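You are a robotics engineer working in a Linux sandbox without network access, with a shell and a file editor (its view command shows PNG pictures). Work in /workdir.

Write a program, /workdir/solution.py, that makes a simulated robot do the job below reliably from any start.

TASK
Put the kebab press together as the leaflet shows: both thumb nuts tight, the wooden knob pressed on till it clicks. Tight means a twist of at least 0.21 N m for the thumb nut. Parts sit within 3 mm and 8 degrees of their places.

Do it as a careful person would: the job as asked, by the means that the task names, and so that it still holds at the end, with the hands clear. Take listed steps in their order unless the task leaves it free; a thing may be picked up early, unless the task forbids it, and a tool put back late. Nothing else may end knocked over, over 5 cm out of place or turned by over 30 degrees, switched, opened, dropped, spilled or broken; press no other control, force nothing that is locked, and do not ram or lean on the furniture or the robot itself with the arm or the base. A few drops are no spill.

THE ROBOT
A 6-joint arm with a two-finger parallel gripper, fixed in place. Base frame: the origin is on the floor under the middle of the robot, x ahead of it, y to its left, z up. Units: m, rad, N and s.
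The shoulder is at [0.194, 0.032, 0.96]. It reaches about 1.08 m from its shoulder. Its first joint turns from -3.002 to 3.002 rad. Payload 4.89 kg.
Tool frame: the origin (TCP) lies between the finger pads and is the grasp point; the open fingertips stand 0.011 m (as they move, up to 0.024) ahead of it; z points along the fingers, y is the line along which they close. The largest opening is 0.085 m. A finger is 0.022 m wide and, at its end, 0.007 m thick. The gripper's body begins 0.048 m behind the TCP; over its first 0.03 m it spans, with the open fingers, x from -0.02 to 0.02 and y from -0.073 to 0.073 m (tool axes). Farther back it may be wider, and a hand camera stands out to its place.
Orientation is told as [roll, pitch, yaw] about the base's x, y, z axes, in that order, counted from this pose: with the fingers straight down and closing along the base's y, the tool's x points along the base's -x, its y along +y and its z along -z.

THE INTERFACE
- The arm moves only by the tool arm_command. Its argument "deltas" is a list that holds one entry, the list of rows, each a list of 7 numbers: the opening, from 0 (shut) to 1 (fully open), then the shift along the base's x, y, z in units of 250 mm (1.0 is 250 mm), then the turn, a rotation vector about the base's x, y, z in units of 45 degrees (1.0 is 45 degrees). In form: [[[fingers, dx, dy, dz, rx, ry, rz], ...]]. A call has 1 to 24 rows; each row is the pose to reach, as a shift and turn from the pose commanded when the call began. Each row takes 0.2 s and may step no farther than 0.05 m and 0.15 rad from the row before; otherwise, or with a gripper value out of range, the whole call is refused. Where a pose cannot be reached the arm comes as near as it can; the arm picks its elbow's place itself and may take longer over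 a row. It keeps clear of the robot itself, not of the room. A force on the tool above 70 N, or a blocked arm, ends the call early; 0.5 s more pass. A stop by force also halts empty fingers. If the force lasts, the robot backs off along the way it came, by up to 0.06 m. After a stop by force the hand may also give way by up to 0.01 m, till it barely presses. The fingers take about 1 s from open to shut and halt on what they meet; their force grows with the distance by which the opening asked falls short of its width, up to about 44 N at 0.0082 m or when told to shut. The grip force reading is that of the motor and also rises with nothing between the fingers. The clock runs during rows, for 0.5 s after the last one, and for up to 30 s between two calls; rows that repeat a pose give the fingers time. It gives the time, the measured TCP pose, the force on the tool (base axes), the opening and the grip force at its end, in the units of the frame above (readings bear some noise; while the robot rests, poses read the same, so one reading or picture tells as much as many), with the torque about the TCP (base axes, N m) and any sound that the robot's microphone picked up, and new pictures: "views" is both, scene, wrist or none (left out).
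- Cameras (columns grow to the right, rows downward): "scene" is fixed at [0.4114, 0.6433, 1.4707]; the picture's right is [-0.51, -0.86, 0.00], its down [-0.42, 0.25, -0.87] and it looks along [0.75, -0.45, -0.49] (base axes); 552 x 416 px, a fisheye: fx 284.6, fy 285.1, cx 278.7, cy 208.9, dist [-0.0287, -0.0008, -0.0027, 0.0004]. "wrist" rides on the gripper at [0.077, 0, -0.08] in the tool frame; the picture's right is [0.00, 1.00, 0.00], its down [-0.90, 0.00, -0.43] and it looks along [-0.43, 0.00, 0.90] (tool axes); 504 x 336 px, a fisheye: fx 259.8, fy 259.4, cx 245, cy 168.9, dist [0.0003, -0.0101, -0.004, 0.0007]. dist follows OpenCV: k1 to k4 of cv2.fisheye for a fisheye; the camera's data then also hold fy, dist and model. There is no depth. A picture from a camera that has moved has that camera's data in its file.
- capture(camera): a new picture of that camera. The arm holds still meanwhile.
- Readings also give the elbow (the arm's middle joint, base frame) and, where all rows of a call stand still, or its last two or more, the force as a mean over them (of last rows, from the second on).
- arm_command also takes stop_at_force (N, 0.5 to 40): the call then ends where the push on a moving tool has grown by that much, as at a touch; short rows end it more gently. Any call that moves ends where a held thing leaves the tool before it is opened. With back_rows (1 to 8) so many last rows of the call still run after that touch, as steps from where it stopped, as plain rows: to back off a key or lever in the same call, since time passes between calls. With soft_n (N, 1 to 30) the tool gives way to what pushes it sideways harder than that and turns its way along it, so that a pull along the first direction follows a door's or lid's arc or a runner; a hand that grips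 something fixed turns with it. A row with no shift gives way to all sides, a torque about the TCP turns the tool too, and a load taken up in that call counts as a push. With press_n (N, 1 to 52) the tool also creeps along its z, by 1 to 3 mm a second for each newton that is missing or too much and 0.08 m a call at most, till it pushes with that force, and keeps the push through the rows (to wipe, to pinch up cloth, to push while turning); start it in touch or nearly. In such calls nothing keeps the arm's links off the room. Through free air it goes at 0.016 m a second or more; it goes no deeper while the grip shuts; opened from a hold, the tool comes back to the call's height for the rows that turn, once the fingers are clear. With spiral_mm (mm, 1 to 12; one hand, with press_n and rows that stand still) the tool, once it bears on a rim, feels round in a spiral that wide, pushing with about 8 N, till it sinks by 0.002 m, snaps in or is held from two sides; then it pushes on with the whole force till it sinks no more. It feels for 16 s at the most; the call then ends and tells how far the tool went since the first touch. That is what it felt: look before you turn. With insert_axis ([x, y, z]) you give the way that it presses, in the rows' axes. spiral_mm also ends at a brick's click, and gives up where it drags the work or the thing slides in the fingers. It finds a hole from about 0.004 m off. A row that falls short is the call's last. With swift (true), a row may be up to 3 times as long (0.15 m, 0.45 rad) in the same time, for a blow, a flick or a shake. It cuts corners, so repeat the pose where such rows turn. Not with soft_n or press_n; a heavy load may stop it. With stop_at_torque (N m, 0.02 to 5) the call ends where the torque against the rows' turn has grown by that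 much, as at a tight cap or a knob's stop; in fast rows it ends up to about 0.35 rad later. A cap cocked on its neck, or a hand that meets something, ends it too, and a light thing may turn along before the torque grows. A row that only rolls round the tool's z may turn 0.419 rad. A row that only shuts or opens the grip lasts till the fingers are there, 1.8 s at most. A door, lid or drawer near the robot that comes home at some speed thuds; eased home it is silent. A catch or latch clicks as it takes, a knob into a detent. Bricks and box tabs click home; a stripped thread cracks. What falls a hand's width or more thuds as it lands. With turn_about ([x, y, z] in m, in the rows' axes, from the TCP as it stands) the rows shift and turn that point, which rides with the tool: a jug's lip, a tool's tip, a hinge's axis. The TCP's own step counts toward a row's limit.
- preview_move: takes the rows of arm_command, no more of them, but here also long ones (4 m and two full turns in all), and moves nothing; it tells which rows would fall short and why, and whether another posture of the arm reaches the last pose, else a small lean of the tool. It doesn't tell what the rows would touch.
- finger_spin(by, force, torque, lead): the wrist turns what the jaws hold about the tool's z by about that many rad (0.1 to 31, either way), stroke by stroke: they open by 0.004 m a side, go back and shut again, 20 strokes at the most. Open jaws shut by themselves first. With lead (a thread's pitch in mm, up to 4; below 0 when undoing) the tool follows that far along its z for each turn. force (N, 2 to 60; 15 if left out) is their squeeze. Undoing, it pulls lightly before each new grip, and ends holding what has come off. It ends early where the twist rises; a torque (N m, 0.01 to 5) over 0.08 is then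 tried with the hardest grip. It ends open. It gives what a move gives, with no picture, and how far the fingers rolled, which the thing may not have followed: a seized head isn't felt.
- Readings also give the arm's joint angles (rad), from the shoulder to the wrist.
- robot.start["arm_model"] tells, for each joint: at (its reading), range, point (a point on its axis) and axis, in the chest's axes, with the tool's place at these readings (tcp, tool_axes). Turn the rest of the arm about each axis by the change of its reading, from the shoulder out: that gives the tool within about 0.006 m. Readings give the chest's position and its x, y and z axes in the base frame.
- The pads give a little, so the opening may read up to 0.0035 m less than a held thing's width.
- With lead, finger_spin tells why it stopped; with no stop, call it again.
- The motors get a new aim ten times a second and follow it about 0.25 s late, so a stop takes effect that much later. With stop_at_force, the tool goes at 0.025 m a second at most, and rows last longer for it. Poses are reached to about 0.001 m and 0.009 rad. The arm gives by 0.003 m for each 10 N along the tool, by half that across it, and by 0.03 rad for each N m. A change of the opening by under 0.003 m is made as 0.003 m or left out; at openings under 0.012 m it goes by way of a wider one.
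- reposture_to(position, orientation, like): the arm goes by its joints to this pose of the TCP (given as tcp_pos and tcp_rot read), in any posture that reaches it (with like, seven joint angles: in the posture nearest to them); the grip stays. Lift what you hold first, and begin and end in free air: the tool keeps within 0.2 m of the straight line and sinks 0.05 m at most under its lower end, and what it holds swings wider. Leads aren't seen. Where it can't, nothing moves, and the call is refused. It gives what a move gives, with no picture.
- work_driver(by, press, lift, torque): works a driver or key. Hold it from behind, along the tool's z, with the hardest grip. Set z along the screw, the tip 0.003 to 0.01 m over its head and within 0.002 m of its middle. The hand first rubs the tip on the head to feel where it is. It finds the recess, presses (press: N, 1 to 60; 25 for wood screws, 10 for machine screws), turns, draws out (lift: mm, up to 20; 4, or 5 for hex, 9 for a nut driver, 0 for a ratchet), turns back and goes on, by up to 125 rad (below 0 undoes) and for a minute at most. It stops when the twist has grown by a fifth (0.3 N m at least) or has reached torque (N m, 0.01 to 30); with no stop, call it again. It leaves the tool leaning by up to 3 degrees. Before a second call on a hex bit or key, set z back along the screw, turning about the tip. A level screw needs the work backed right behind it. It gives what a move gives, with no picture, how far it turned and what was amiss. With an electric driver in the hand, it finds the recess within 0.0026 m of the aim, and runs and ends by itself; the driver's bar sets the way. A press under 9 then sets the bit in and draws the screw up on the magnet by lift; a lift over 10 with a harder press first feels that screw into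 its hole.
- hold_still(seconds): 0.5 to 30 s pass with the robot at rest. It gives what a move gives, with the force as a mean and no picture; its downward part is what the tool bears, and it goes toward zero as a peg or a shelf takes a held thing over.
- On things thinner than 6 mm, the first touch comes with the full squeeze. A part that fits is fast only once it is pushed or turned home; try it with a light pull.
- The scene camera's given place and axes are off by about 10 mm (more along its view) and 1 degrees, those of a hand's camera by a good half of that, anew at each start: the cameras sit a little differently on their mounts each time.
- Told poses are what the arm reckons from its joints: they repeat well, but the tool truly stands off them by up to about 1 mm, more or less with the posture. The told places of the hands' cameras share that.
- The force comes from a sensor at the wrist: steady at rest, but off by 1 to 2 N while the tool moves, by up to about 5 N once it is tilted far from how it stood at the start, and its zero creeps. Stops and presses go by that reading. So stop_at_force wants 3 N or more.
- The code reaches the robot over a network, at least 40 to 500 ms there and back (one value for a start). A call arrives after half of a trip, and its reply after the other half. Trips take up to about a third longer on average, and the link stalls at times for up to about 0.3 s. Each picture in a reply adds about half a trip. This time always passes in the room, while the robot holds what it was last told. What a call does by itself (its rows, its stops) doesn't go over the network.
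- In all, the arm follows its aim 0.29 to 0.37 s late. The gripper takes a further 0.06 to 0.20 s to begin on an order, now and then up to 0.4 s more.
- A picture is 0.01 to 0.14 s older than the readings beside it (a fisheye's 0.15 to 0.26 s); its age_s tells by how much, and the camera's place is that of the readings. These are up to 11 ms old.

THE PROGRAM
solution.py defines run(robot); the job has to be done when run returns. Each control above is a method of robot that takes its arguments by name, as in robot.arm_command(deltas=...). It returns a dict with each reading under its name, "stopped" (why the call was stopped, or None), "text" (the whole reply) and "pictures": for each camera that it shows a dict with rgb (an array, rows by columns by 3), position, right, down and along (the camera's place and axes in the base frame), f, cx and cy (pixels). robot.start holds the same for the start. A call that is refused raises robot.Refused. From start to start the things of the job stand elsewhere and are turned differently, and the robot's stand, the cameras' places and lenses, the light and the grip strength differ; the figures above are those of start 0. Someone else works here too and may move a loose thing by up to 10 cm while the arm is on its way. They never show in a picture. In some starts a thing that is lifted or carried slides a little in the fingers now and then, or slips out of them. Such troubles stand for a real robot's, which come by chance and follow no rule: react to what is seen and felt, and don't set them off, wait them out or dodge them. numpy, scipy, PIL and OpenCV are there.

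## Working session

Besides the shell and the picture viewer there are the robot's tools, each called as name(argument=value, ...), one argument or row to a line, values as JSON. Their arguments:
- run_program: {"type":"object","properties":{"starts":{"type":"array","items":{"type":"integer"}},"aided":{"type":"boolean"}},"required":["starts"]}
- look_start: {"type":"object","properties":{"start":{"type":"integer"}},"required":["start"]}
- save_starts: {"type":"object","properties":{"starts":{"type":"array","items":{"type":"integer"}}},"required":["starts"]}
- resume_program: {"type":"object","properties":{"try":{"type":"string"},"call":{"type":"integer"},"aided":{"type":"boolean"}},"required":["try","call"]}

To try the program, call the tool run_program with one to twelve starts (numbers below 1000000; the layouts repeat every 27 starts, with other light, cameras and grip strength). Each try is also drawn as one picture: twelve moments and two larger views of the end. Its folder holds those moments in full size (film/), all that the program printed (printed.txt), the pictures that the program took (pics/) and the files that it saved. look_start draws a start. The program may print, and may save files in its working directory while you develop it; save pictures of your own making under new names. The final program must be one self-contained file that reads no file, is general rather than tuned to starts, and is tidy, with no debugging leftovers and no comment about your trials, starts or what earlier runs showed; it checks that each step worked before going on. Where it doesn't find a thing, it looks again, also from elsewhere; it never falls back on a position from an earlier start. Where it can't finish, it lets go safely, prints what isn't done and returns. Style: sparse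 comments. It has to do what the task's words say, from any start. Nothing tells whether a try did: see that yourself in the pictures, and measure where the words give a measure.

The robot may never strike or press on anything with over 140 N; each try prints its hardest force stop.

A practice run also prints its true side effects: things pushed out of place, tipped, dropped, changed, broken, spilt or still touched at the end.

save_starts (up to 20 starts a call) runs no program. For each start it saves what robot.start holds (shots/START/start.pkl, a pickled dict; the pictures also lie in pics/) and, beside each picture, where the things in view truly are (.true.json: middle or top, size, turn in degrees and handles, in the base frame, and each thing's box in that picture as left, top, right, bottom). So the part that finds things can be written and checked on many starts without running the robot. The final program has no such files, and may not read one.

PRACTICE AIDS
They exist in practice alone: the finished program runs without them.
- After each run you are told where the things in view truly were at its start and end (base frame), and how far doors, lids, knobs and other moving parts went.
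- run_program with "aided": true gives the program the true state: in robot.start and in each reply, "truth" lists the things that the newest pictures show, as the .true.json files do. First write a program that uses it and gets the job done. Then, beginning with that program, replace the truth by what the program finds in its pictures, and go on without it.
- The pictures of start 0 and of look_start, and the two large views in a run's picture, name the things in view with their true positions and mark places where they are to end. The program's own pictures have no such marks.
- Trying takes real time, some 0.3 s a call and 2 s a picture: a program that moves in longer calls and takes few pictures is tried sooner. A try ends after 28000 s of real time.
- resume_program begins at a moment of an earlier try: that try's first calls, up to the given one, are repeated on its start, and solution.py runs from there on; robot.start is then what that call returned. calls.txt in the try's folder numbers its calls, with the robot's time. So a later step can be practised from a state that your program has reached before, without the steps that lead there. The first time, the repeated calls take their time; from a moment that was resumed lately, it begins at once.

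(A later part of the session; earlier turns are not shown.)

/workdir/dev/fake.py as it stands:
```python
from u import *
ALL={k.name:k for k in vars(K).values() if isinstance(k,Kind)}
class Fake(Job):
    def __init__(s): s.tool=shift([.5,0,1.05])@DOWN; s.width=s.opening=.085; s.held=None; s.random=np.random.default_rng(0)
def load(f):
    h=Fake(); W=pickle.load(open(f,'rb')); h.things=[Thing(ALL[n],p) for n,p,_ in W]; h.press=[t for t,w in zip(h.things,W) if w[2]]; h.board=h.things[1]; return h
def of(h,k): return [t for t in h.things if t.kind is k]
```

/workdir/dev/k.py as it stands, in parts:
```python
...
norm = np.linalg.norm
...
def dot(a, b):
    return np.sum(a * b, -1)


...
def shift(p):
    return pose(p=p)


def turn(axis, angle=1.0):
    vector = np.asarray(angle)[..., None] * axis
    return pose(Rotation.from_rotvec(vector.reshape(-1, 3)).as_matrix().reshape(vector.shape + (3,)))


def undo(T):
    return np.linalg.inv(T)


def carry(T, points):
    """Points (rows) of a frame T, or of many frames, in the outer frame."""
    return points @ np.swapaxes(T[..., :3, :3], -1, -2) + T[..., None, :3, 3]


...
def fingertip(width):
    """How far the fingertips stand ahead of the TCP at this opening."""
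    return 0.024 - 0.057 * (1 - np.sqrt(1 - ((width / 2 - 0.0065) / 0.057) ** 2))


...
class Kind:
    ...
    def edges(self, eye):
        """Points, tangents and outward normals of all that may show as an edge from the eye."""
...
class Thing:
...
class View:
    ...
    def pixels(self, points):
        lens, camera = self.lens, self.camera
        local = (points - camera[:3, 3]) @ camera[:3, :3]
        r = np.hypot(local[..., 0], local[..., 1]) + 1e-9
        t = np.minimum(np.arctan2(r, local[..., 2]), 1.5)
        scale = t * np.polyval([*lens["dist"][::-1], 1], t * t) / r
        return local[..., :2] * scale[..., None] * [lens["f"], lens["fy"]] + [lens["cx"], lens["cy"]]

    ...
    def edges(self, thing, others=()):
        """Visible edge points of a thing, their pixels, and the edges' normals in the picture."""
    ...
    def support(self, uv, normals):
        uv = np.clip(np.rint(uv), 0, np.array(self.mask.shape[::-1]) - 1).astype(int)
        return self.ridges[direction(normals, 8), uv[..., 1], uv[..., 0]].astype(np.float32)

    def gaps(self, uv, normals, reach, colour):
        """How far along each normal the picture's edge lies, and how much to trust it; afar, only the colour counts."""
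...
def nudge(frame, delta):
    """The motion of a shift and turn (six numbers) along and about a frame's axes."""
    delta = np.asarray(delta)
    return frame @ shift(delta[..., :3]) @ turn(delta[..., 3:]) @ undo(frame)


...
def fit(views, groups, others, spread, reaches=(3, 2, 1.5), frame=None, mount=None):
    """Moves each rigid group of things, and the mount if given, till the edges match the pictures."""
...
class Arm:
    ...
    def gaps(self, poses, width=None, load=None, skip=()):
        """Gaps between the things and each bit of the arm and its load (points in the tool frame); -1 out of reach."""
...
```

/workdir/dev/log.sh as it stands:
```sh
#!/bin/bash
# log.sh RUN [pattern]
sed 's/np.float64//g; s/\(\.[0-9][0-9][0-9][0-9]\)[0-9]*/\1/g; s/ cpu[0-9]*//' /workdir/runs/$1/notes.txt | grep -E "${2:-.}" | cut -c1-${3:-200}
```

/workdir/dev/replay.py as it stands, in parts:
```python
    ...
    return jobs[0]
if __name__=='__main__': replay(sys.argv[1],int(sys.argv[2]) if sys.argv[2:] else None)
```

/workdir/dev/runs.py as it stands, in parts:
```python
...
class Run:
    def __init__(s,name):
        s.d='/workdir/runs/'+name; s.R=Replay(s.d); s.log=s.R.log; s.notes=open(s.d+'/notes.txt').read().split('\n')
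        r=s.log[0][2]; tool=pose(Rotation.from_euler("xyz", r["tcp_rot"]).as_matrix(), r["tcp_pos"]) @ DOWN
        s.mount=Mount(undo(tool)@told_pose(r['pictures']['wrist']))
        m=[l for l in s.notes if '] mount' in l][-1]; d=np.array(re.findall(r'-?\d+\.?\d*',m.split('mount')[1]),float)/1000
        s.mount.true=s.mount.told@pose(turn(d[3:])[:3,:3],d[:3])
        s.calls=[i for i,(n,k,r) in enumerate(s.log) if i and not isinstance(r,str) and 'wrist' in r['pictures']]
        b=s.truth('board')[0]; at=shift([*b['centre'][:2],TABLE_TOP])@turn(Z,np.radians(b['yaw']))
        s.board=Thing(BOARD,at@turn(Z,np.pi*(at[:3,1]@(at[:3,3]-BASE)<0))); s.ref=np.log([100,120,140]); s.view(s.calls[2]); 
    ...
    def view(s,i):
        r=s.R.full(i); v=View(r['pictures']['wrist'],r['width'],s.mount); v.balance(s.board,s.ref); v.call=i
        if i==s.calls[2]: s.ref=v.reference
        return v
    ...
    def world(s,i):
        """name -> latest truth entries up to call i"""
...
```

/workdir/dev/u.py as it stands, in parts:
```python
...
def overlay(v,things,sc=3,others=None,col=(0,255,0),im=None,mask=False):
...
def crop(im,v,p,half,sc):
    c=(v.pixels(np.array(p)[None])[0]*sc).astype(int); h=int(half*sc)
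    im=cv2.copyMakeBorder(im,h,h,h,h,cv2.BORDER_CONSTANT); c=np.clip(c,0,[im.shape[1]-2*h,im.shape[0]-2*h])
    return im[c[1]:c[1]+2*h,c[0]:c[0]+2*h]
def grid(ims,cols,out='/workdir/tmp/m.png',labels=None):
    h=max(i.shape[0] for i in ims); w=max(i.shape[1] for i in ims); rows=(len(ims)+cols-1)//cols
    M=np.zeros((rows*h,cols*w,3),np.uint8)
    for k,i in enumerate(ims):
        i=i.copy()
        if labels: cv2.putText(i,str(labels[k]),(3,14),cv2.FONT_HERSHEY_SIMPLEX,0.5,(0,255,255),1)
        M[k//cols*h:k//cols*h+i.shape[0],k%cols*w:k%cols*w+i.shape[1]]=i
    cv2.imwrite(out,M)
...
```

run_program(
  starts=[17,9,26,20,3,15,16,1],
  aided=true,
)

```text
start 17: the program ran to its end; ended at 1523 s after 436 calls; force stops 0; side effects: none; picture: runs/027_start17/film.png
truly, at the start (base frame, m): press stand middle [0.868, -0.274, 0.849], turned 131.0 degrees; steel dish middle [0.692, -0.136, 0.764], turned 78.0 degrees; black spacer middle [0.814, -0.09, 0.781], turned 7.0 degrees; black spacer middle [0.933, 0.023, 0.781], turned 47.0 degrees; wide yoke middle [1.05, -0.117, 0.772], turned -135.0 degrees; brass nozzle middle [0.612, -0.272, 0.78], turned -135.0 degrees; steel barrel middle [0.77, -0.482, 0.789], turned -89.0 degrees; white piston middle [0.605, -0.535, 0.814], turned 129.0 degrees; red crossbar middle [0.983, -0.049, 0.773], turned -135.0 degrees; thumb nut middle [0.586, -0.349, 0.76], turned -107.0 degrees; thumb nut middle [0.663, -0.568, 0.76], turned -15.0 degrees; wooden knob middle [0.41, -0.385, 0.77], turned -116.0 degrees
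truly, at the end (base frame, m): press stand middle [0.753, -0.355, 0.849], turned 157.0 degrees; steel dish middle [0.754, -0.355, 0.782], turned 132.0 degrees; black spacer middle [0.687, -0.327, 0.799], turned -10.0 degrees; black spacer middle [0.82, -0.382, 0.799], turned 28.0 degrees; wide yoke middle [0.754, -0.355, 0.834], turned -22.0 degrees; steel barrel middle [0.753, -0.354, 0.877], turned -81.0 degrees; white piston middle [0.754, -0.355, 0.914], turned 152.0 degrees; red crossbar middle [0.754, -0.354, 0.922], turned 157.0 degrees; green collar middle [0.754, -0.355, 0.937], turned 0.0 degrees; thumb nut middle [0.687, -0.327, 0.937], turned 78.0 degrees; thumb nut middle [0.82, -0.382, 0.937], turned -166.0 degrees; wooden knob middle [0.754, -0.355, 0.983], turned -93.0 degrees; blue prep board middle [0.795, -0.23, 0.746], turned -135.0 degrees; white nozzle holder middle [0.611, -0.273, 0.765], turned -135.0 degrees; leaflet middle [1.051, -0.477, 0.873], turned -132.0 degrees

start 9: the program ran to its end; ended at 1304 s after 361 calls; force stops 0; side effects: none; picture: runs/027_start9/film.png
truly, at the start (base frame, m): press stand middle [0.868, -0.235, 0.849], turned -73.0 degrees; steel dish middle [0.704, -0.214, 0.764], turned -173.0 degrees; black spacer middle [0.646, -0.006, 0.781], turned -147.0 degrees; black spacer middle [0.677, -0.088, 0.781], turned -13.0 degrees; wide yoke middle [0.875, 0.068, 0.772], turned -90.0 degrees; brass nozzle middle [0.675, -0.352, 0.78], turned -90.0 degrees; steel barrel middle [0.794, -0.435, 0.789], turned -163.0 degrees; white piston middle [0.837, -0.539, 0.814], turned -115.0 degrees; red crossbar middle [0.78, 0.068, 0.773], turned -90.0 degrees; green collar middle [0.594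, -0.168, 0.755], turned -18.0 degrees; thumb nut middle [0.661, -0.518, 0.76], turned -77.0 degrees; thumb nut middle [0.726, -0.512, 0.76], turned -68.0 degrees; wooden knob middle [0.702, -0.611, 0.77], turned 134.0 degrees; blue prep board middle [0.775, -0.192, 0.746], turned -90.0 degrees; white nozzle holder middle [0.675, -0.352, 0.765], turned -90.0 degrees
truly, at the end (base frame, m): press stand middle [0.851, -0.238, 0.849], turned -84.0 degrees; steel dish middle [0.852, -0.238, 0.782], turned 102.0 degrees; black spacer middle [0.859, -0.31, 0.799], turned -158.0 degrees; wide yoke middle [0.851, -0.239, 0.834], turned -84.0 degrees; steel barrel middle [0.851, -0.239, 0.877], turned -143.0 degrees; white piston middle [0.851, -0.238, 0.914], turned -94.0 degrees; red crossbar middle [0.852, -0.239, 0.922], turned -84.0 degrees; green collar middle [0.852, -0.238, 0.937], turned 50.0 degrees; thumb nut middle [0.859, -0.31, 0.937], turned 119.0 degrees; thumb nut middle [0.844, -0.167, 0.937], turned 44.0 degrees; wooden knob middle [0.851, -0.238, 0.983], turned 156.0 degrees; blue prep board middle [0.775, -0.192, 0.746], turned -90.0 degrees; leaflet middle [1.117, -0.18, 0.873], turned -86.0 degrees; white nozzle holder middle [0.675, -0.352, 0.765], turned -90.0 degrees
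Mishap: the thumb nut does not come tight.

start 26: the program ran to its end; ended at 1418 s after 367 calls; force stops 0; side effects: none; picture: runs/027_start26/film.png
truly, at the start (base frame, m): press stand middle [0.805, -0.15, 0.849], turned -90.0 degrees; steel dish middle [0.651, -0.181, 0.764], turned -144.0 degrees; black spacer middle [0.987, 0.061, 0.753], turned 93.0 degrees; black spacer middle [0.709, 0.063, 0.781], turned 167.0 degrees; wide yoke middle [0.875, 0.11, 0.772], turned -90.0 degrees; brass nozzle middle [0.675, -0.31, 0.78], turned -90.0 degrees; steel barrel middle [0.793, -0.342, 0.789], turned 20.0 degrees; white piston middle [0.94, -0.203, 0.814], turned -150.0 degrees; red crossbar middle [0.78, 0.11, 0.773], turned -90.0 degrees; green collar middle [0.676, 0.126, 0.76], turned 127.0 degrees; thumb nut middle [0.881, -0.394, 0.76], turned -90.0 degrees; thumb nut middle [0.769, -0.436, 0.76], turned 172.0 degrees; wooden knob middle [1.012, -0.417, 0.758], turned 116.0 degrees; blue prep board middle [0.775, -0.15, 0.746], turned -90.0 degrees; white nozzle holder middle [0.675, -0.31, 0.765], turned -90.0 degrees; white plate rest middle [0.83, 0.11, 0.759], turned -90.0 degrees
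truly, at the end (base frame, m): press stand middle [0.805, -0.15, 0.849], turned -90.0 degrees; steel dish middle [0.804, -0.148, 0.782], turned -128.0 degrees; black spacer middle [0.804, -0.078, 0.799], turned 125.0 degrees; black spacer middle [0.805, -0.221, 0.799], turned 144.0 degrees; wide yoke middle [0.805, -0.15, 0.834], turned -90.0 degrees; steel barrel middle [0.804, -0.15, 0.877], turned 35.0 degrees; white piston middle [0.804, -0.15, 0.914], turned -151.0 degrees; red crossbar middle [0.805, -0.15, 0.922], turned -90.0 degrees; green collar middle [0.804, -0.15, 0.937], turned 113.0 degrees; thumb nut middle [0.805, -0.222, 0.937], turned 4.0 degrees; thumb nut middle [0.805, -0.078, 0.937], turned -79.0 degrees; wooden knob middle [0.804, -0.15, 0.983], turned 164.0 degrees; blue prep board middle [0.775, -0.15, 0.746], turned -90.0 degrees; white nozzle holder middle [0.675, -0.31, 0.765], turned -90.0 degrees; leaflet middle [1.116, -0.167, 0.873], turned -84.0 degrees
Mishap: the thumb nut is no longer there.

start 20: the program ran to its end; ended at 1433 s after 416 calls; force stops 0; side effects: none; picture: runs/027_start20/film.png
truly, at the start (base frame, m): press stand middle [0.756, 0.337, 0.849], turned 56.0 degrees; steel dish middle [0.599, 0.149, 0.764], turned -17.0 degrees; black spacer middle [0.477, 0.377, 0.781], turned -48.0 degrees; black spacer middle [0.56, 0.316, 0.781], turned -174.0 degrees; wide yoke middle [0.569, 0.525, 0.772], turned -45.0 degrees; brass nozzle middle [0.724, 0.087, 0.78], turned -45.0 degrees; steel barrel middle [0.938, 0.243, 0.789], turned 141.0 degrees; white piston middle [0.937, 0.065, 0.814], turned 166.0 degrees; red crossbar middle [0.501, 0.458, 0.773], turned -45.0 degrees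; green collar middle [0.355, 0.373, 0.76], turned -127.0 degrees; thumb nut middle [0.778, 0.168, 0.76], turned 97.0 degrees; thumb nut middle [0.833, 0.01, 0.76], turned 8.0 degrees; wooden knob middle [0.994, -0.055, 0.76], turned 66.0 degrees; white nozzle holder middle [0.724, 0.087, 0.765], turned -45.0 degrees; blue prep board middle [0.682, 0.271, 0.746], turned -45.0 degrees
truly, at the end (base frame, m): press stand middle [0.756, 0.337, 0.849], turned 56.0 degrees; steel dish middle [0.756, 0.335, 0.782], turned 16.0 degrees; black spacer middle [0.716, 0.278, 0.799], turned 177.0 degrees; wide yoke middle [0.756, 0.336, 0.834], turned -124.0 degrees; steel barrel middle [0.756, 0.335, 0.877], turned 151.0 degrees; white piston middle [0.756, 0.335, 0.914], turned -169.0 degrees; red crossbar middle [0.757, 0.336, 0.922], turned 56.0 degrees; green collar middle [0.756, 0.336, 0.937], turned -25.0 degrees; thumb nut middle [0.716, 0.277, 0.937], turned -102.0 degrees; thumb nut middle [0.797, 0.396, 0.937], turned 1.0 degrees; wooden knob middle [0.756, 0.335, 0.983], turned -13.0 degrees; leaflet middle [0.909, 0.515, 0.873], turned -43.0 degrees; blue prep board middle [0.682, 0.271, 0.746], turned -45.0 degrees

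start 3: the program ran to its end; ended at 1135 s after 333 calls; force stops 0; side effects: none; picture: runs/027_start3/film.png
truly, at the start (base frame, m): press stand middle [0.705, -0.15, 0.849], turned -90.0 degrees; steel dish middle [0.53, -0.174, 0.764], turned 95.0 degrees; black spacer middle [0.55, -0.055, 0.781], turned -69.0 degrees; black spacer middle [0.886, -0.082, 0.753], turned 85.0 degrees; wide yoke middle [0.775, 0.11, 0.772], turned -90.0 degrees; brass nozzle middle [0.575, -0.31, 0.78], turned -90.0 degrees; steel barrel middle [0.822, -0.247, 0.789], turned -173.0 degrees; white piston middle [0.641, -0.388, 0.814], turned 161.0 degrees; red crossbar middle [0.68, 0.11, 0.773], turned -90.0 degrees; green collar middle [0.59, 0.029, 0.76], turned 85.0 degrees; thumb nut middle [0.6, -0.494, 0.76], turned -170.0 degrees; thumb nut middle [0.673, -0.32, 0.76], turned 125.0 degrees; wooden knob middle [0.55, -0.566, 0.77], turned 103.0 degrees; white plate rest middle [0.73, 0.11, 0.759], turned -90.0 degrees
truly, at the end (base frame, m): press stand middle [0.705, -0.15, 0.849], turned -90.0 degrees; steel dish middle [0.706, -0.15, 0.782], turned 108.0 degrees; black spacer middle [0.705, -0.077, 0.799], turned -71.0 degrees; black spacer middle [0.705, -0.222, 0.799], turned 116.0 degrees; wide yoke middle [0.705, -0.15, 0.834], turned -90.0 degrees; steel barrel middle [0.706, -0.15, 0.877], turned -173.0 degrees; white piston middle [0.705, -0.15, 0.914], turned 177.0 degrees; red crossbar middle [0.705, -0.15, 0.922], turned -90.0 degrees; green collar middle [0.705, -0.15, 0.937], turned 72.0 degrees; thumb nut middle [0.705, -0.078, 0.937], turned 175.0 degrees; thumb nut middle [0.705, -0.222, 0.937], turned -156.0 degrees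; wooden knob middle [0.705, -0.15, 0.983], turned 133.0 degrees; blue prep board middle [0.675, -0.15, 0.746], turned -90.0 degrees; white nozzle holder middle [0.575, -0.31, 0.765], turned -90.0 degrees

start 15: the program ran to its end; ended at 1512 s after 413 calls; force stops 0; side effects: none; picture: runs/027_start15/film.png
truly, at the start (base frame, m): press stand middle [0.798, -0.217, 0.849], turned 13.0 degrees; steel dish middle [0.613, -0.2, 0.764], turned -90.0 degrees; black spacer middle [0.932, -0.052, 0.752], turned 88.0 degrees; black spacer middle [0.666, -0.06, 0.781], turned -150.0 degrees; wide yoke middle [0.825, 0.06, 0.772], turned -90.0 degrees; brass nozzle middle [0.625, -0.36, 0.78], turned -90.0 degrees; steel barrel middle [0.881, -0.509, 0.789], turned -93.0 degrees; white piston middle [0.703, -0.489, 0.814], turned 32.0 degrees; red crossbar middle [0.73, 0.06, 0.773], turned -90.0 degrees; green collar middle [0.833, -0.06, 0.76], turned -178.0 degrees; thumb nut middle [0.599, -0.453, 0.76], turned 93.0 degrees; thumb nut middle [0.689, -0.373, 0.76], turned -142.0 degrees; wooden knob middle [0.687, -0.579, 0.77], turned -68.0 degrees
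truly, at the end (base frame, m): press stand middle [0.798, -0.217, 0.849], turned 13.0 degrees; steel dish middle [0.798, -0.217, 0.782], turned -110.0 degrees; black spacer middle [0.869, -0.201, 0.799], turned 88.0 degrees; black spacer middle [0.729, -0.233, 0.799], turned -163.0 degrees; wide yoke middle [0.798, -0.217, 0.834], turned -167.0 degrees; steel barrel middle [0.798, -0.217, 0.877], turned -80.0 degrees; white piston middle [0.797, -0.217, 0.914], turned 58.0 degrees; red crossbar middle [0.797, -0.217, 0.922], turned -167.0 degrees; green collar middle [0.798, -0.216, 0.937], turned 180.0 degrees; thumb nut middle [0.869, -0.201, 0.937], turned -86.0 degrees; thumb nut middle [0.728, -0.233, 0.937], turned 43.0 degrees; wooden knob middle [0.797, -0.217, 0.983], turned -42.0 degrees; blue prep board middle [0.725, -0.2, 0.746], turned -90.0 degrees; leaflet middle [1.078, -0.148, 0.873], turned -82.0 degrees; white nozzle holder middle [0.625, -0.36, 0.765], turned -90.0 degrees
Mishap: the arm was stopped in row 5: the held thing left the tool.
Mishap: the crossbar does not go in.

start 16: the program ran to its end; ended at 1080 s after 313 calls; force stops 0; side effects: none; picture: runs/027_start16/film.png
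truly, at the start (base frame, m): press stand middle [0.785, -0.353, 0.849], turned 72.0 degrees; steel dish middle [0.623, -0.215, 0.764], turned 122.0 degrees; black spacer middle [0.895, 0.002, 0.781], turned -59.0 degrees; black spacer middle [0.809, -0.121, 0.781], turned -179.0 degrees; wide yoke middle [0.99, -0.184, 0.772], turned -135.0 degrees; brass nozzle middle [0.551, -0.337, 0.78], turned -135.0 degrees; steel barrel middle [0.629, -0.47, 0.789], turned -47.0 degrees; white piston middle [0.585, -0.574, 0.814], turned 44.0 degrees; red crossbar middle [0.923, -0.116, 0.773], turned -135.0 degrees; green collar middle [0.871, 0.075, 0.76], turned -55.0 degrees; thumb nut middle [0.493, -0.462, 0.76], turned -103.0 degrees; thumb nut middle [0.537, -0.497, 0.76], turned -122.0 degrees; wooden knob middle [0.466, -0.363, 0.77], turned -90.0 degrees; white nozzle holder middle [0.551, -0.337, 0.765], turned -135.0 degrees; blue prep board middle [0.735, -0.296, 0.746], turned -135.0 degrees; white plate rest middle [0.958, -0.152, 0.759], turned -135.0 degrees
truly, at the end (base frame, m): press stand middle [0.785, -0.353, 0.849], turned 72.0 degrees; steel dish middle [0.785, -0.351, 0.782], turned 120.0 degrees; black spacer middle [0.763, -0.421, 0.799], turned -95.0 degrees; wide yoke middle [0.786, -0.352, 0.834], turned -108.0 degrees; steel barrel middle [0.785, -0.353, 0.877], turned -34.0 degrees; white piston middle [0.785, -0.353, 0.914], turned 70.0 degrees; red crossbar middle [0.785, -0.352, 0.922], turned -108.0 degrees; green collar middle [0.784, -0.353, 0.937], turned 1.0 degrees; thumb nut middle [0.763, -0.421, 0.937], turned 93.0 degrees; thumb nut middle [0.808, -0.284, 0.937], turned -4.0 degrees; wooden knob middle [0.785, -0.353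, 0.983], turned -64.0 degrees; blue prep board middle [0.735, -0.296, 0.746], turned -135.0 degrees; leaflet middle [0.992, -0.517, 0.873], turned -121.0 degrees; white nozzle holder middle [0.551, -0.337, 0.765], turned -135.0 degrees
Mishap: the yoke slipped.

start 1: the program ran to its end; ended at 1212 s after 318 calls; force stops 0; side effects: none; picture: runs/027_start1/film.png
truly, at the start (base frame, m): press stand middle [0.711, 0.286, 0.849], turned -45.0 degrees; steel dish middle [0.623, 0.125, 0.764], turned 117.0 degrees; black spacer middle [0.39, 0.306, 0.769], turned -131.0 degrees; black spacer middle [0.539, 0.201, 0.781], turned 175.0 degrees; wide yoke middle [0.576, 0.52, 0.772], turned -45.0 degrees; brass nozzle middle [0.732, 0.081, 0.78], turned -45.0 degrees; steel barrel middle [0.848, 0.217, 0.789], turned 127.0 degrees; white piston middle [0.933, 0.163, 0.814], turned -124.0 degrees; red crossbar middle [0.509, 0.453, 0.773], turned -45.0 degrees; green collar middle [0.626, 0.395, 0.76], turned -64.0 degrees; thumb nut middle [0.815, -0.018, 0.76], turned 20.0 degrees; wooden knob middle [0.977, 0.017, 0.77], turned -166.0 degrees; white plate rest middle [0.544, 0.488, 0.759], turned -45.0 degrees
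truly, at the end (base frame, m): press stand middle [0.711, 0.286, 0.849], turned -45.0 degrees; steel dish middle [0.71, 0.285, 0.782], turned 134.0 degrees; black spacer middle [0.66, 0.337, 0.799], turned -159.0 degrees; black spacer middle [0.762, 0.235, 0.799], turned -179.0 degrees; wide yoke middle [0.711, 0.286, 0.834], turned -45.0 degrees; steel barrel middle [0.71, 0.286, 0.877], turned 125.0 degrees; white piston middle [0.711, 0.286, 0.914], turned -108.0 degrees; red crossbar middle [0.71, 0.286, 0.922], turned -45.0 degrees; green collar middle [0.71, 0.286, 0.937], turned -108.0 degrees; thumb nut middle [0.762, 0.235, 0.937], turned -57.0 degrees; thumb nut middle [0.66, 0.337, 0.937], turned -132.0 degrees; wooden knob middle [0.711, 0.286, 0.983], turned -151.0 degrees; blue prep board middle [0.689, 0.265, 0.746], turned -45.0 degrees; white nozzle holder middle [0.732, 0.081, 0.765], turned -45.0 degrees
```

```bash
cd /workdir/dev && ./log.sh 027_start9 "spin|nut|TROUBLE|knob|DOUBT|free" 330 | sed -n '/== thumb/,$p' | grep -v "confirm" | cut -c1-330
```

```text
[212 582s] == thumb nut [0.   0.11 0.  ]
[218 596s] bias 0.32 [-0.4  0.2 -0.1 -0.8  0.1 -0. ] thumb nut [ 0.726  -0.5097  0.7599] t0 err[ 0.   2.3 -0.1] tt0
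[222 607s] held  0.4 0.39 [-0.3 -0.   0.3  0.  -0.7  0. ] thumb nut [ 0.8445 -0.1653  0.9659] t0 err[ 0.5  1.7 -0.1] tt0
[226 644s] spin 0.9656 10.001 F[0.7, 0.1, 0.5] M[-0.01, 0.09, 0.02] w0.0444  
[227 645s] nut at 183.5 0.39 thumb nut [ 0.8442 -0.1653  0.9435] t0 err[ 0.2  1.7 -0.5] tt0
[229 688s] spin 0.9636 10.001 F[0.9, 0.1, 0.5] M[-0.01, 0.12, 0.02] w0.0444  
[230 689s] nut at 181.5 0.37 thumb nut [ 0.8442 -0.1653  0.9415] t0 err[ 0.2  1.7 -0.5] tt0
[232 741s] spin 0.9604 10.001 F[0.6, 0.1, 0.3] M[-0.03, 0.09, 0.01] w0.0444  
[233 743s] nut at 180.5 0.35 thumb nut [ 0.8442 -0.1653  0.9405] t0 err[0.2 1.7 0.5] tt0
[235 786s] spin 0.9605 10.001 F[0.7, 0.4, 0.5] M[-0.06, 0.1, 0.02] w0.0444  
[236 788s] nut at 178.0 0.34 thumb nut [ 0.8442 -0.1653  0.938 ] t0 err[0.2 1.7 0. ] tt0
[238 816s] spin 0.9591 2.112 F[0.7, 0.7, 0.3] M[-0.1, 0.09, 0.03] w0.0444 the twist at the wrist rose to the torque asked for 
[239 817s] nut at 177.5 0.4 thumb nut [ 0.8442 -0.1653  0.9375] t0 err[0.2 1.7 0.5] tt0
[241 820s] == thumb nut [0.  0.1 0. ]
[248 836s] bias 0.32 [-0.1  1.5  0.1  0.9 -0.1 -0. ] thumb nut [ 0.6624 -0.515   0.7601] t0 err[0.4 1.  0.1] tt1
[251 845s] held SLID 0.29 0.5 [-2.7  0.   2.5  0.   5.7 -0. ] thumb nut [ 0.8617 -0.309   0.9629] t0 err[ 2.7  0.  -2.1] tt1
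[253 848s] held  0.49 0.49 [-0.2  0.   0.2  0.   3.7 -0. ] thumb nut [ 0.8596 -0.3084  0.966 ] t0 err[ 2.6 -0.4 -2. ] tt1
[257 897s] spin 0.9753 9.25 F[0.6, 0.5, 0.0] M[-0.08, 0.09, 0.02] w0.0000 the grip shut on nothing 
[258 898s] nut at 186.5 0.35 thumb nut [ 0.8592 -0.3085  0.9465] t0 err[0.2 1.5 2.5] tt0
[259 901s] TROUBLE the thumb nut does not come tight
[289 1047s] spin 0.9617 10.001 F[0.4, 0.4, -0.1] M[-0.07, 0.04, 0.01] w0.0448  
[290 1048s] nut at 181.5 0.31 thumb nut [ 0.8591 -0.308   0.9415] t0 err[ 0.1  2.  -0.5] tt0
[292 1102s] spin 0.9609 10.001 F[0.7, 0.6, -0.4] M[-0.08, 0.09, 0.01] w0.0448  
[293 1103s] nut at 180.0 0.38 thumb nut [ 0.8591 -0.308   0.94  ] t0 err[0.1 2.  0. ] tt0
[295 1147s] spin 0.9593 10.001 F[0.7, 0.7, -0.4] M[-0.1, 0.11, 0.01] w0.0448  
[296 1148s] nut at 178.5 0.37 thumb nut [ 0.8591 -0.308   0.9385] t0 err[0.1 2.  0.5] tt0
[298 1166s] spin 0.9602 1.396 F[0.7, 0.9, -0.4] M[-0.13, 0.11, 0.01] w0.0444 the twist at the wrist rose to the torque asked for 
[299 1167s] nut at 177.5 0.32 thumb nut [ 0.8591 -0.308   0.9375] t0 err[0.1 2.  0.5] tt0
[332 1249s] locate 0.53 knob [ 0.7026 -0.6089  0.77  ] t0 err[ 0.6  2.1 -0. ] tt0
[332 1249s] == knob [0. 0. 0.]
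[338 1262s] bias 0.39 [ 0.3  0.1 -0.1 -0.8 -2.9 -0. ] knob [ 0.7028 -0.6101  0.7704] t0 err[0.8 0.9 0.4] tt0
[342 1273s] held  0.5 0.5 [ 0.1 -0.  -0.4  0.   0.4 -0. ] knob [ 0.8511 -0.2364  1.0074] t0 err[0.1 0.6 0.4] tt1
[350 1288s] knob touch F[0.7, 1.4, 0.4] M[-0.21, 0.08, 0.02] w0.0000 stopped in row 6: touch 
[356 1296s] knob F[0.2, 2.0, 13.5] M[-0.16, 0.14, 0.02] w0.0000  heard: snap
```

```bash
cd /workdir/dev && ./log.sh 027_start15 . 260 | sed -n '/== crossbar/,/== thumb/p' | grep -v "confirm" | cut -c1-260; for s in 17 9 26 20 3 15 16 1; do ./log.sh 027_start$s "DOUBT|free|SPIRAL" 200 | sed "s/^/$s /"; done
```

```text
[218 652s] == crossbar [0.19 0.04 0.  ]
[223 666s] gripped 0.034 [-0.2131 -0.0437  0.5744] [ 0.2 -0.6  0.1]
[224 668s] bias 0.55 [ 0.2 -0.9 -1.3 -0.8 -7.7  1.4] crossbar [0.7326 0.0606 0.7732] t180 err[0.6 0.6 0.2] tt0
[228 678s] held SLID 0.19 0.32 [ -4.8  -0.    3.2   0.  -13.8  -0. ] crossbar [ 0.805  -0.2152  0.9931] t179 err[ 5.   0.8 -4.9] tt0
[230 682s] held  0.31 0.3 [-0.2  0.  -0.  -0.   5.3 -0. ] crossbar [ 0.7993 -0.2166  0.9959] t180 err[ 5.3  1.4 -4.1] tt0
[230 682s] red 19 1.0
[232 686s] entry 225 at 222.2 off [ 0.8742 -0.138 ] F[0.1, -0.7, -1.6] M[0.07, 0.02, -0.01] w0.0340  
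[233 687s] entry 194 at 220.7 off [1.3587 0.1457] F[-0.3, -1.0, -1.4] M[0.13, -0.03, -0.02] w0.0340 stopped in row 3: touch 
[234 705s] SPIRAL 220.8 [0.2342 1.1648] F[1.3, -0.9, 3.6] M[0.05, -0.06, -0.02] w0.0340  
[237 710s] held  0.32 0.32 [ 0.2  0.  -0.4 -0.   2.9 -0. ] crossbar [ 0.8001 -0.2167  0.9959] t180 err[ 5.1  1.3 -4.1] tt1
[237 710s] red 19 1.0
[239 713s] entry 225 at 221.1 off [0.3361 0.0794] F[-0.2, -0.6, -1.7] M[0.07, 0.0, -0.03] w0.0340  
[240 715s] entry 194 at 220.6 off [ 1.0239 -0.0905] F[-0.6, -0.5, 0.2] M[0.08, 0.0, -0.02] w0.0340 stopped in row 3: touch 
[241 732s] SPIRAL 220.8 [2.1237 0.8433] F[-1.1, -1.5, 5.1] M[0.08, -0.05, -0.01] w0.0340  
[242 734s] TROUBLE the crossbar does not go in
[245 743s] held SLID 0.29 0.66 [ 4.5  0.  -3.3  0.   7.2  0. ] crossbar [ 0.6257 -0.0833  0.7829] t180 err[-0.3  0.7 -1.1] tt0
[247 746s] held  0.64 0.65 [0.2 0.  0.1 0.  3.1 0. ] crossbar [ 0.6259 -0.0788  0.7787] t180 err[-0.1  0.2 -1.3] tt0
[275 842s] == crossbar [0.25 0.1  0.  ]
[280 874s] gripped 0.034 [-0.6673  0.0232 -0.2246] [-0.1 -0.7  0.4]
[281 876s] bias 0.57 [ 0.2 -0.7 -0.2 -0.2 -3.  -0.8] crossbar [ 0.6278 -0.079   0.7592] t180 err[ 0.8 -0.   0.2] tt0
[285 887s] held SLID 0.24 0.33 [ -4.9  -0.    3.6   0.  -13.7  -0. ] crossbar [ 0.8048 -0.2152  0.9922] t179 err[ 5.8  0.8 -3.8] tt0
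[287 890s] held SLID 0.34 0.44 [ 3.7  0.  -2.8 -0.   2.6  0. ] crossbar [ 0.7961 -0.2172  0.9989] t180 err[ 2.1  0.8 -1.1] tt1
[289 894s] held  0.35 0.37 [  1.    0.   -1.   -0.  -48.4  -0. ] crossbar [ 0.8    -0.2168  0.9963] t180 err[ 2.   0.2 -0.7] tt1
[289 894s] red 19 1.0
[291 897s] entry 225 at 220.9 off [-0.12    0.9441] F[-0.1, -1.1, -1.5] M[0.13, -0.02, -0.02] w0.0340  
[293 901s] entry 194 at 189.9 off [-0.2262  0.3305] F[0.2, -0.3, -1.6] M[0.04, -0.04, -0.01] w0.0340  
[294 903s] slid to 168.1 F[-0.1, -0.8, -1.5] M[0.11, -0.02, -0.02] w0.0340  
[295 905s] down at 163.1 F[0.5, -1.0, -1.5] M[0.15, -0.02, -0.02] w0.0340 stopped in row 5: touch 
[298 911s] seated [-0.807  0.341] [-0.0849 -0.1602]
[298 911s] == thumb nut [0.  0.1 0. ]
26 [347 1374s] DOUBT [-5.7244 -2.1808]
26 [354 1394s] free 0.46 [-1.1227 -0.6126  0.7956] knob [ 0.804  -0.1484  0.9838] t1 err[ 0.   1.6 -0.2] tt0
20 [134 424s] SPIRAL 97.1 [1.7607 4.1073] F[-0.4, 0.3, -1.9] M[-0.05, 0.0, 0.05] w0.0580  
20 [255 844s] SPIRAL 184.9 [0.4227 1.8234] F[0.4, 0.9, 0.7] M[0.05, 0.04, 0.04] w0.0295 stopped in row 2: it sank and bears again, or is held from two sides; the commanded pose is now the measured one 
3 [96 306s] SPIRAL 95.2 [-0.2525 -1.4385] F[-1.8, 0.3, -2.4] M[-0.22, -0.24, 0.07] w0.0239  
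3 [159 437s] SPIRAL 59.4 [-1.2759  0.1222] F[0.1, 0.1, -3.2] M[0.0, -0.04, 0.01] w0.0498 stopped in row 2: it sank and bears again, or is held from two sides; the commanded pose is now the measured one 
3 [217 570s] SPIRAL 163.6 [-2.0328 -0.2071] F[0.9, -0.6, -3.1] M[0.07, 0.04, -0.02] w0.0338 stopped in row 2: it sank and bears again, or is held from two sides; the commanded pose is now the measured o
3 [264 842s] SPIRAL 184.7 [-0.4613 -1.2197] F[0.5, -0.5, 0.6] M[0.02, 0.05, 0.01] w0.0296 stopped in row 2: it sank and bears again, or is held from two sides; the commanded pose is now the measured one
15 [112 395s] SPIRAL 91.1 [-0.972  -0.7312] F[0.1, -1.9, -2.1] M[0.25, -0.25, 0.19] w0.0244  
15 [142 484s] SPIRAL 109.7 [-0.3042  0.8279] F[-5.8, 2.5, 4.0] M[0.31, -0.12, 0.13] w0.0239  
15 [234 705s] SPIRAL 220.8 [0.2342 1.1648] F[1.3, -0.9, 3.6] M[0.05, -0.06, -0.02] w0.0340  
15 [241 732s] SPIRAL 220.8 [2.1237 0.8433] F[-1.1, -1.5, 5.1] M[0.08, -0.05, -0.01] w0.0340  
15 [396 1483s] SPIRAL 215.3 [-1.6639  1.0024] F[-0.1, -0.8, 2.0] M[0.1, 0.04, -0.01] w0.0477 stopped in row 2: it sank and bears again, or is held from two sides; the commanded pose is now the measured o
```

```bash
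cd /workdir/dev && export OMP_NUM_THREADS=1 OPENBLAS_NUM_THREADS=1 && cat > t28.py <<'E'
from runs import *
ims=[];labs=[]
for name,cs,half in (('027_start15',(224,228,245,285),130),('027_start9',(218,222,248,251),60)):
    r=Run(name)
    for c in cs:
        v=r.view(c); sc=240/half; ims.append(crop(overlay(v,[],sc),v,carry(v.tool,np.array([[0,0,.017]]))[0],half,sc)); labs.append(c)
grid(ims,4,labels=labs)
E
python3 t28.py
```

```text
(no output)
```

View /workdir/tmp/m.png

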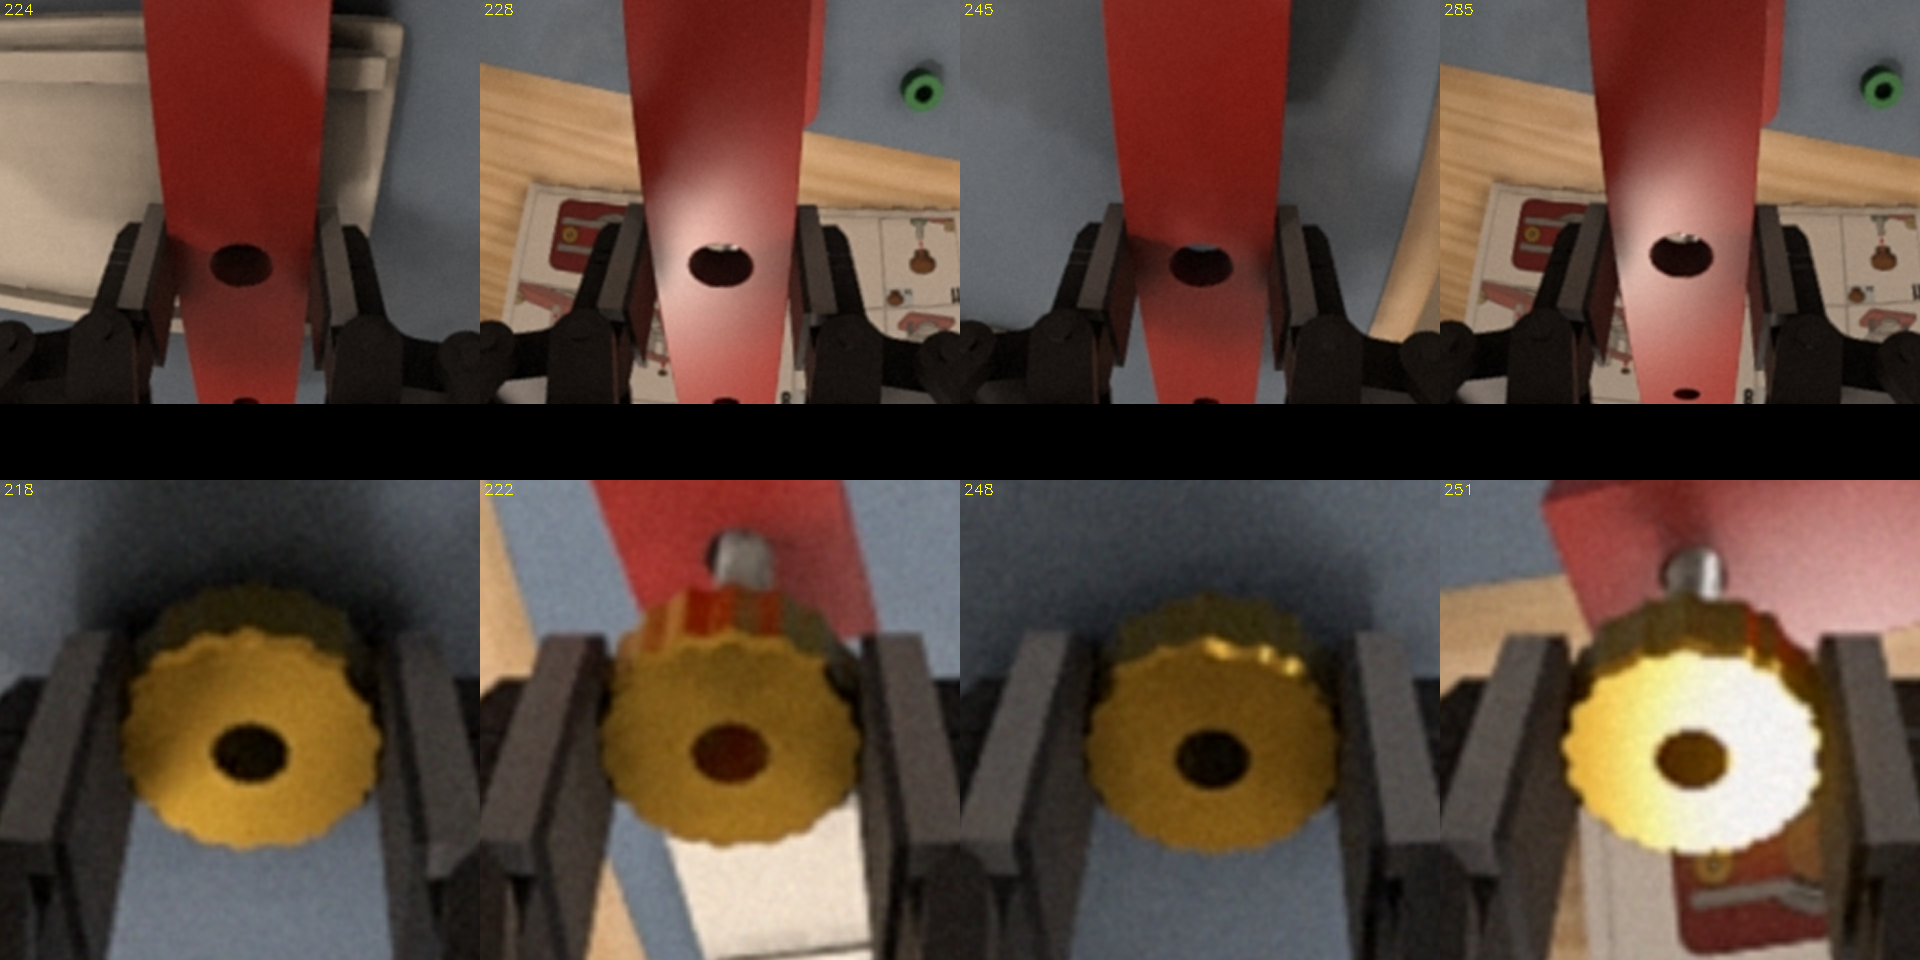

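```bash
cd /workdir/dev && export OMP_NUM_THREADS=1 OPENBLAS_NUM_THREADS=1 && cat > held.py <<'E'
"""held-part pictures with the true change of the part's middle in the tool frame"""
from runs import *
def collect(name):
    r=Run(name); out=[]; cur=None
    for l in r.notes:
        m=re.match(r'\[(\d+) \d+s\] (bias|held) ',l)
        if not m: continue
        c=int(m[1]); k=[k for k in KINDS.values() if k.name+' [' in l][0]; p=np.array(re.findall(r'-?\d+\.?\d*',l.split(k.name)[1])[:3],float)
        t=r.log[c][2].get('truth') or []; t=t.get('things',[]) if isinstance(t,dict) else t
        t=[x for x in t if KINDS.get(x['name']) is k]
        if not t: continue
        t=min(t,key=lambda x:norm(p-x['centre'])); v=r.view(c); loc=carry(undo(v.tool),np.array([t['centre']]))[0]
        if m[2]=='bias':
            cur=None
            if t['tilt'] in (0,1,179,180):
                th=Thing(k,shift(p)@turn(Z,np.radians(t['yaw']))@turn(X,np.pi*(t['tilt']>90))@shift(-k.height/2*Z))
                cur=dict(run=name,c=c,kind=k.name,view=v,pose=th.pose,loc=loc,later=[]); out.append(cur)
        elif cur and norm(p-t['centre'])<.02:
            W=[(x.kind.name,x.pose) for x in map(r.thing,r.world(c)) if x and norm(x.middle-t['centre'])>.004]
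            cur['later'].append(dict(c=c,view=v,d=loc-cur['loc'],tilt=min(t['tilt'],180-t['tilt']),W=W,note=l))
    return out
if __name__=='__main__':
    for name in sys.argv[1:]:
        for e in collect(name):
            for x in e['later'][:1]:
                if norm(x['d'])>.0018 or x['tilt']>1 or 'SLID' in x['note']:
                    print(name,x['c'],e['kind'],'true',(x['d']*1000).round(1),'tilt',x['tilt'],'down',(-x['view'].tool[2,:3]).round(2),re.sub(r'\s+',' ',x['note'].split('held')[1].split(']')[0]))
E
python3 held.py $(cd ../runs; ls -d 026_* 027_* 017_* 016_*) 2>&1 | cut -c1-190
```

```text
Traceback (most recent call last):
  File "/workdir/dev/held.py", line 24, in <module>
    for e in collect(name):
             ~~~~~~~^^^^^^
  File "/workdir/dev/held.py", line 4, in collect
    r=Run(name); out=[]; cur=None
  File "/workdir/dev/runs.py", line 6, in __init__
    s.d='/workdir/runs/'+name; s.R=Replay(s.d); s.log=s.R.log; s.notes=open(s.d+'/notes.txt').read().split('\n')
                                                                       ~~~~^^^^^^^^^^^^^^^^^^
FileNotFoundError: [Errno 2] No such file or directory: '/workdir/runs/016_start2/notes.txt'
```

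```bash
cd /workdir/dev && export OMP_NUM_THREADS=1 OPENBLAS_NUM_THREADS=1 && python3 held.py $(cd ../runs; ls -d 026_* 027_* 017_*) 2>&1 | cut -c1-170 | sed 's/_start/_/'
```

```text
026_12 99 yoke true [-1.5  0.5  0.5] tilt 1 down [0.01 0.   1.  ]  SLID 0.22 0.29 [ 1.5 -0. 1.5 0. -25.4 -0. 
026_12 194 yoke true [0.8 1.3 0.3] tilt 0 down [-0.  0.  1.]  SLID 0.13 0.25 [-2.1 -0. -0.3 0. 0.6 -0. 
026_12 215 nozzle true [-0.2  1.1  0.2] tilt 1 down [0. 0. 1.]  SLID 0.36 0.45 [ 1.8 -0. -2.1 0. 48.5 -0. 
026_12 234 barrel true [0.3 0.5 6. ] tilt 0 down [ 0. -0.  1.]  SLID 0.21 0.4 [ -0.6 -0. 6.9 0. -10.2 0. 
026_12 374 knob true [-2.5  0.3  2.1] tilt 74 down [ 0.7  -0.25  0.67]  SLID 0.24 0.44 [ 0.6 -0. -2.5 -0. 74. -0. 
026_17 285 spacer true [-0.1 -0.7 -0.4] tilt 2 down [-0.26 -0.01  0.97]  0.44 0.44 [-0.3 -0. 0.3 0. 4.8 0. 
026_26 41 dish true [-0.7  0.3  0.7] tilt 1 down [-0.   -0.49  0.87]  SLID 0.29 0.43 [ 0.7 -0. 1.9 0. -23.7 0. 
026_9 149 nozzle true [-0.2 -0.9  0.5] tilt 1 down [0. 0. 1.]  SLID 0.38 0.53 [-0.9 0. 0.2 0. -3.7 -0. 
027_1 63 dish true [-0.1 -0.6  2.5] tilt 2 down [ 0.   -0.49  0.87]  SLID 0.26 0.52 [ 0.1 -0. 3.3 0. -22.4 0. 
027_1 270 collar true [-1.1 -1.  -0.5] tilt 0 down [-0. -0.  1.]  SLID 0.33 0.42 [-0.2 0. 1.6 -0. -5.9 -0. 
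027_1 297 knob true [1.4 0.  0.5] tilt 1 down [-0.26 -0.    0.97]  SLID 0.32 0.43 [-1. 0. 0.1 -0. -1.2 -0. 
027_15 157 yoke true [ 0.4 -0.6  3.7] tilt 0 down [ 0. -0.  1.]  SLID 0.16 0.41 [-1.2 0. 3.6 -0. -0.7 -0. 
027_15 228 crossbar true [ 0.3 -0.3 -0.7] tilt 0 down [ 0. -0.  1.]  SLID 0.19 0.32 [ -4.8 -0. 3.2 0. -13.8 -0. 
027_15 285 crossbar true [ 1.7 -0.4 -0.6] tilt 0 down [ 0.01 -0.    1.  ]  SLID 0.24 0.33 [ -4.9 -0. 3.6 0. -13.7 -0. 
027_15 307 thumb nut true [ 0.2  0.4 -0.2] tilt 1 down [-0. -0.  1.]  SLID 0.44 0.57 [-0.9 -0. 0.5 0. 31.4 0. 
027_15 338 thumb nut true [-0.6  0.6  0.7] tilt 0 down [ 0. -0.  1.]  SLID 0.31 0.49 [-0.9 -0. 0.1 -0. 52.5 0. 
027_16 38 dish true [-0.  -0.   2.3] tilt 0 down [-0.   -0.49  0.87]  SLID 0.16 0.44 [ -0.3 -0. 4.2 0. -26. 0. 
027_16 176 piston true [-0.2 -0.9  4.8] tilt 0 down [0. 0. 1.]  SLID 0.36 0.52 [ 0.6 0. 3.4 -0. 3. 0. 
027_17 249 yoke true [1.9 1.8 0.4] tilt 0 down [0. 0. 1.]  SLID 0.16 0.38 [-2. -0. -0.6 0. 0.3 0. 
027_20 72 dish true [-0.1  0.3 -0.1] tilt 1 down [ 0.   -0.48  0.87]  SLID 0.32 0.4 [-0.1 -0. 1.3 0. -5.9 -0. 
027_20 128 yoke true [1.2 1.5 0.4] tilt 0 down [0. 0. 1.]  SLID 0.19 0.25 [-3.6 -0. 3.4 0. -3.1 0. 
027_20 148 nozzle true [0.6 0.2 0.2] tilt 1 down [ 0. -0.  1.]  SLID 0.39 0.5 [ -0.9 0. 0.4 -0. -18.7 -0. 
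027_20 201 crossbar true [-1.1  0.3 -0.4] tilt 0 down [ 0. -0.  1.]  SLID 0.25 0.41 [ 1.4 -0. 0.5 -0. -7.2 -0. 
027_20 221 thumb nut true [ 0.3 -0.1  0.2] tilt 2 down [ 0.   -0.01  1.  ]  0.51 0.57 [-1.2 -0. 1. -0. 5.8 0. 
027_20 250 thumb nut true [-0.7 -0.1  0.3] tilt 1 down [-0. -0.  1.]  SLID 0.4 0.55 [-1. -0. 0.4 -0. 29.8 0. 
027_20 279 collar true [-2.3  0.9 -0.4] tilt 0 down [-0. -0.  1.]  SLID 0.33 0.54 [ 0.2 -0. 1.2 -0. 5.3 -0. 
027_26 320 knob true [ 0.2 -0.1  0.4] tilt 90 down [0.71 0.   0.71]  0.25 0.27 [ 0.2 0. -0.3 0. 25.4 0. 
027_3 259 thumb nut true [ 0.   1.  -0.3] tilt 1 down [0.   0.01 1.  ]  SLID 0.31 0.47 [-1.1 0. 0.2 -0. 30.1 -0. 
027_9 77 dish true [-1.3 -1.4 -0.8] tilt 1 down [ 0.01 -0.48  0.87]  SLID 0.37 0.5 [ 1.2 -0. -0. -0. 4.5 0. 
027_9 251 thumb nut true [ 0.6 -0.4  0.3] tilt 1 down [-0.    0.01  1.  ]  SLID 0.29 0.5 [-2.7 0. 2.5 0. 5.7 -0. 
```

```bash
cd /workdir/dev && export OMP_NUM_THREADS=1 OPENBLAS_NUM_THREADS=1 && cat > t29.py <<'E'
from held import *
from fake import ALL
f='/workdir/tmp/held.pkl'
if not os.path.exists(f):
    D=[]
    for name in sys.argv[1:]:
        for e in collect(name):
            k=ALL[e['kind']]; v=e['view']; part=Thing(k,e['pose'])
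            fit([v],[[part]],[],[0.0006]*3+[0.008]*3,(4,3,2,1.5))
            points,uv,normals=v.edges(part,[]); gaps,trust=v.gaps(uv,normals,2.5,k.colour)
            slopes=dot(v.slopes(points),normals[:,None]); points=points+slopes*(gaps/dot(slopes,slopes))[:,None]
            w=v.support(v.pixels(points),normals); marks=carry(undo(v.tool),points)
            for x in e['later'][:1]:
                u=x['view']; down=-u.tool[2,:3]
                pads=shift((fingertip(u.width)-.008)*Z)@turn(Y,np.arctan2(down[0],down[2]))
                ax=[np.arange(-.006,.0061,.0005),np.arange(-.004,.0121,.0005),np.arange(-.15,.151,.0125)]
                tr=np.array([(a,0,b,0,c,0) for a,b,c in product(*ax)]); M=nudge(pads,tr); keep=np.flatnonzero(w>.25); keep=keep[::1+len(keep)//200]
                S=u.support(u.pixels(carry(u.tool@M,marks[keep])),normals[keep]).mean(1).reshape([len(a) for a in ax])
                D.append(dict(run=name,c=x['c'],kind=k.name,d=x['d'],tilt=x['tilt'],S=S,n=len(keep),note=x['note'],turned=norm(down+v.tool[2,:3])))
    pickle.dump((ax,D),open(f,'wb'))
ax,D=pickle.load(open(f,'rb')); G=np.stack(np.meshgrid(*ax,indexing='ij'),-1)
for e in D:
    S=e['S']; still=S[12,8,12]; free=G.reshape(-1,3)[S.argmax()]
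    P=S*np.exp(-(G[...,0]/.004)**2-8*abs(G[...,1])-1.5*abs(G[...,2])); b=G.reshape(-1,3)[P.argmax()]
    if S.max()>1.15*still or abs(e['d'][2])>.0018: print(e['run'].replace('_start','_'),e['c'],e['kind'],e['n'],'true z %.1f'%(e['d'][2]*1000),'still %.2f'%still,'free %.2f'%S.max(),(free*1000).round(1),'prior %.2f'%P.max(),(b*1000).round(1),'SLID'*int(P.max()>1.2*still),'turned'*int(e['turned']>.3))
print(len(D))
E
time python3 t29.py $(cd ../runs; ls -d 026_* 027_* 017_*) 2>&1 | cut -c1-170
```

```text
026_12 234 barrel 120 true z 6.0 still 0.28 free 0.51 [-1.  6.  0.] prior 0.48 [-0.5  5.5  0. ] SLID 
026_12 374 knob 162 true z 2.1 still 0.37 free 0.39 [-0.5  0.  12.5] prior 0.38 [-0.5  0.  12.5]  turned
026_26 41 dish 128 true z 0.7 still 0.39 free 0.52 [-0.5  2.   0. ] prior 0.50 [0.  1.5 0. ] SLID 
027_1 63 dish 156 true z 2.5 still 0.28 free 0.61 [  0.    3.5 -12.5] prior 0.58 [  0.    3.5 -12.5] SLID 
027_15 157 yoke 175 true z 3.7 still 0.19 free 0.55 [0.  3.5 0. ] prior 0.54 [0.  3.5 0. ] SLID 
027_16 38 dish 130 true z 2.3 still 0.16 free 0.41 [ -1.    3.5 -12.5] prior 0.39 [-0.5  3.   0. ] SLID 
027_16 176 piston 124 true z 4.8 still 0.41 free 0.53 [ 0.   1.  12.5] prior 0.52 [ 0.   1.  12.5] SLID 
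027_26 41 dish 124 true z 0.9 still 0.44 free 0.55 [  0.    1.5 -12.5] prior 0.53 [  0.    1.5 -12.5] SLID 
120
real	0m45.299s
user	0m37.721s
sys	0m6.548s
```

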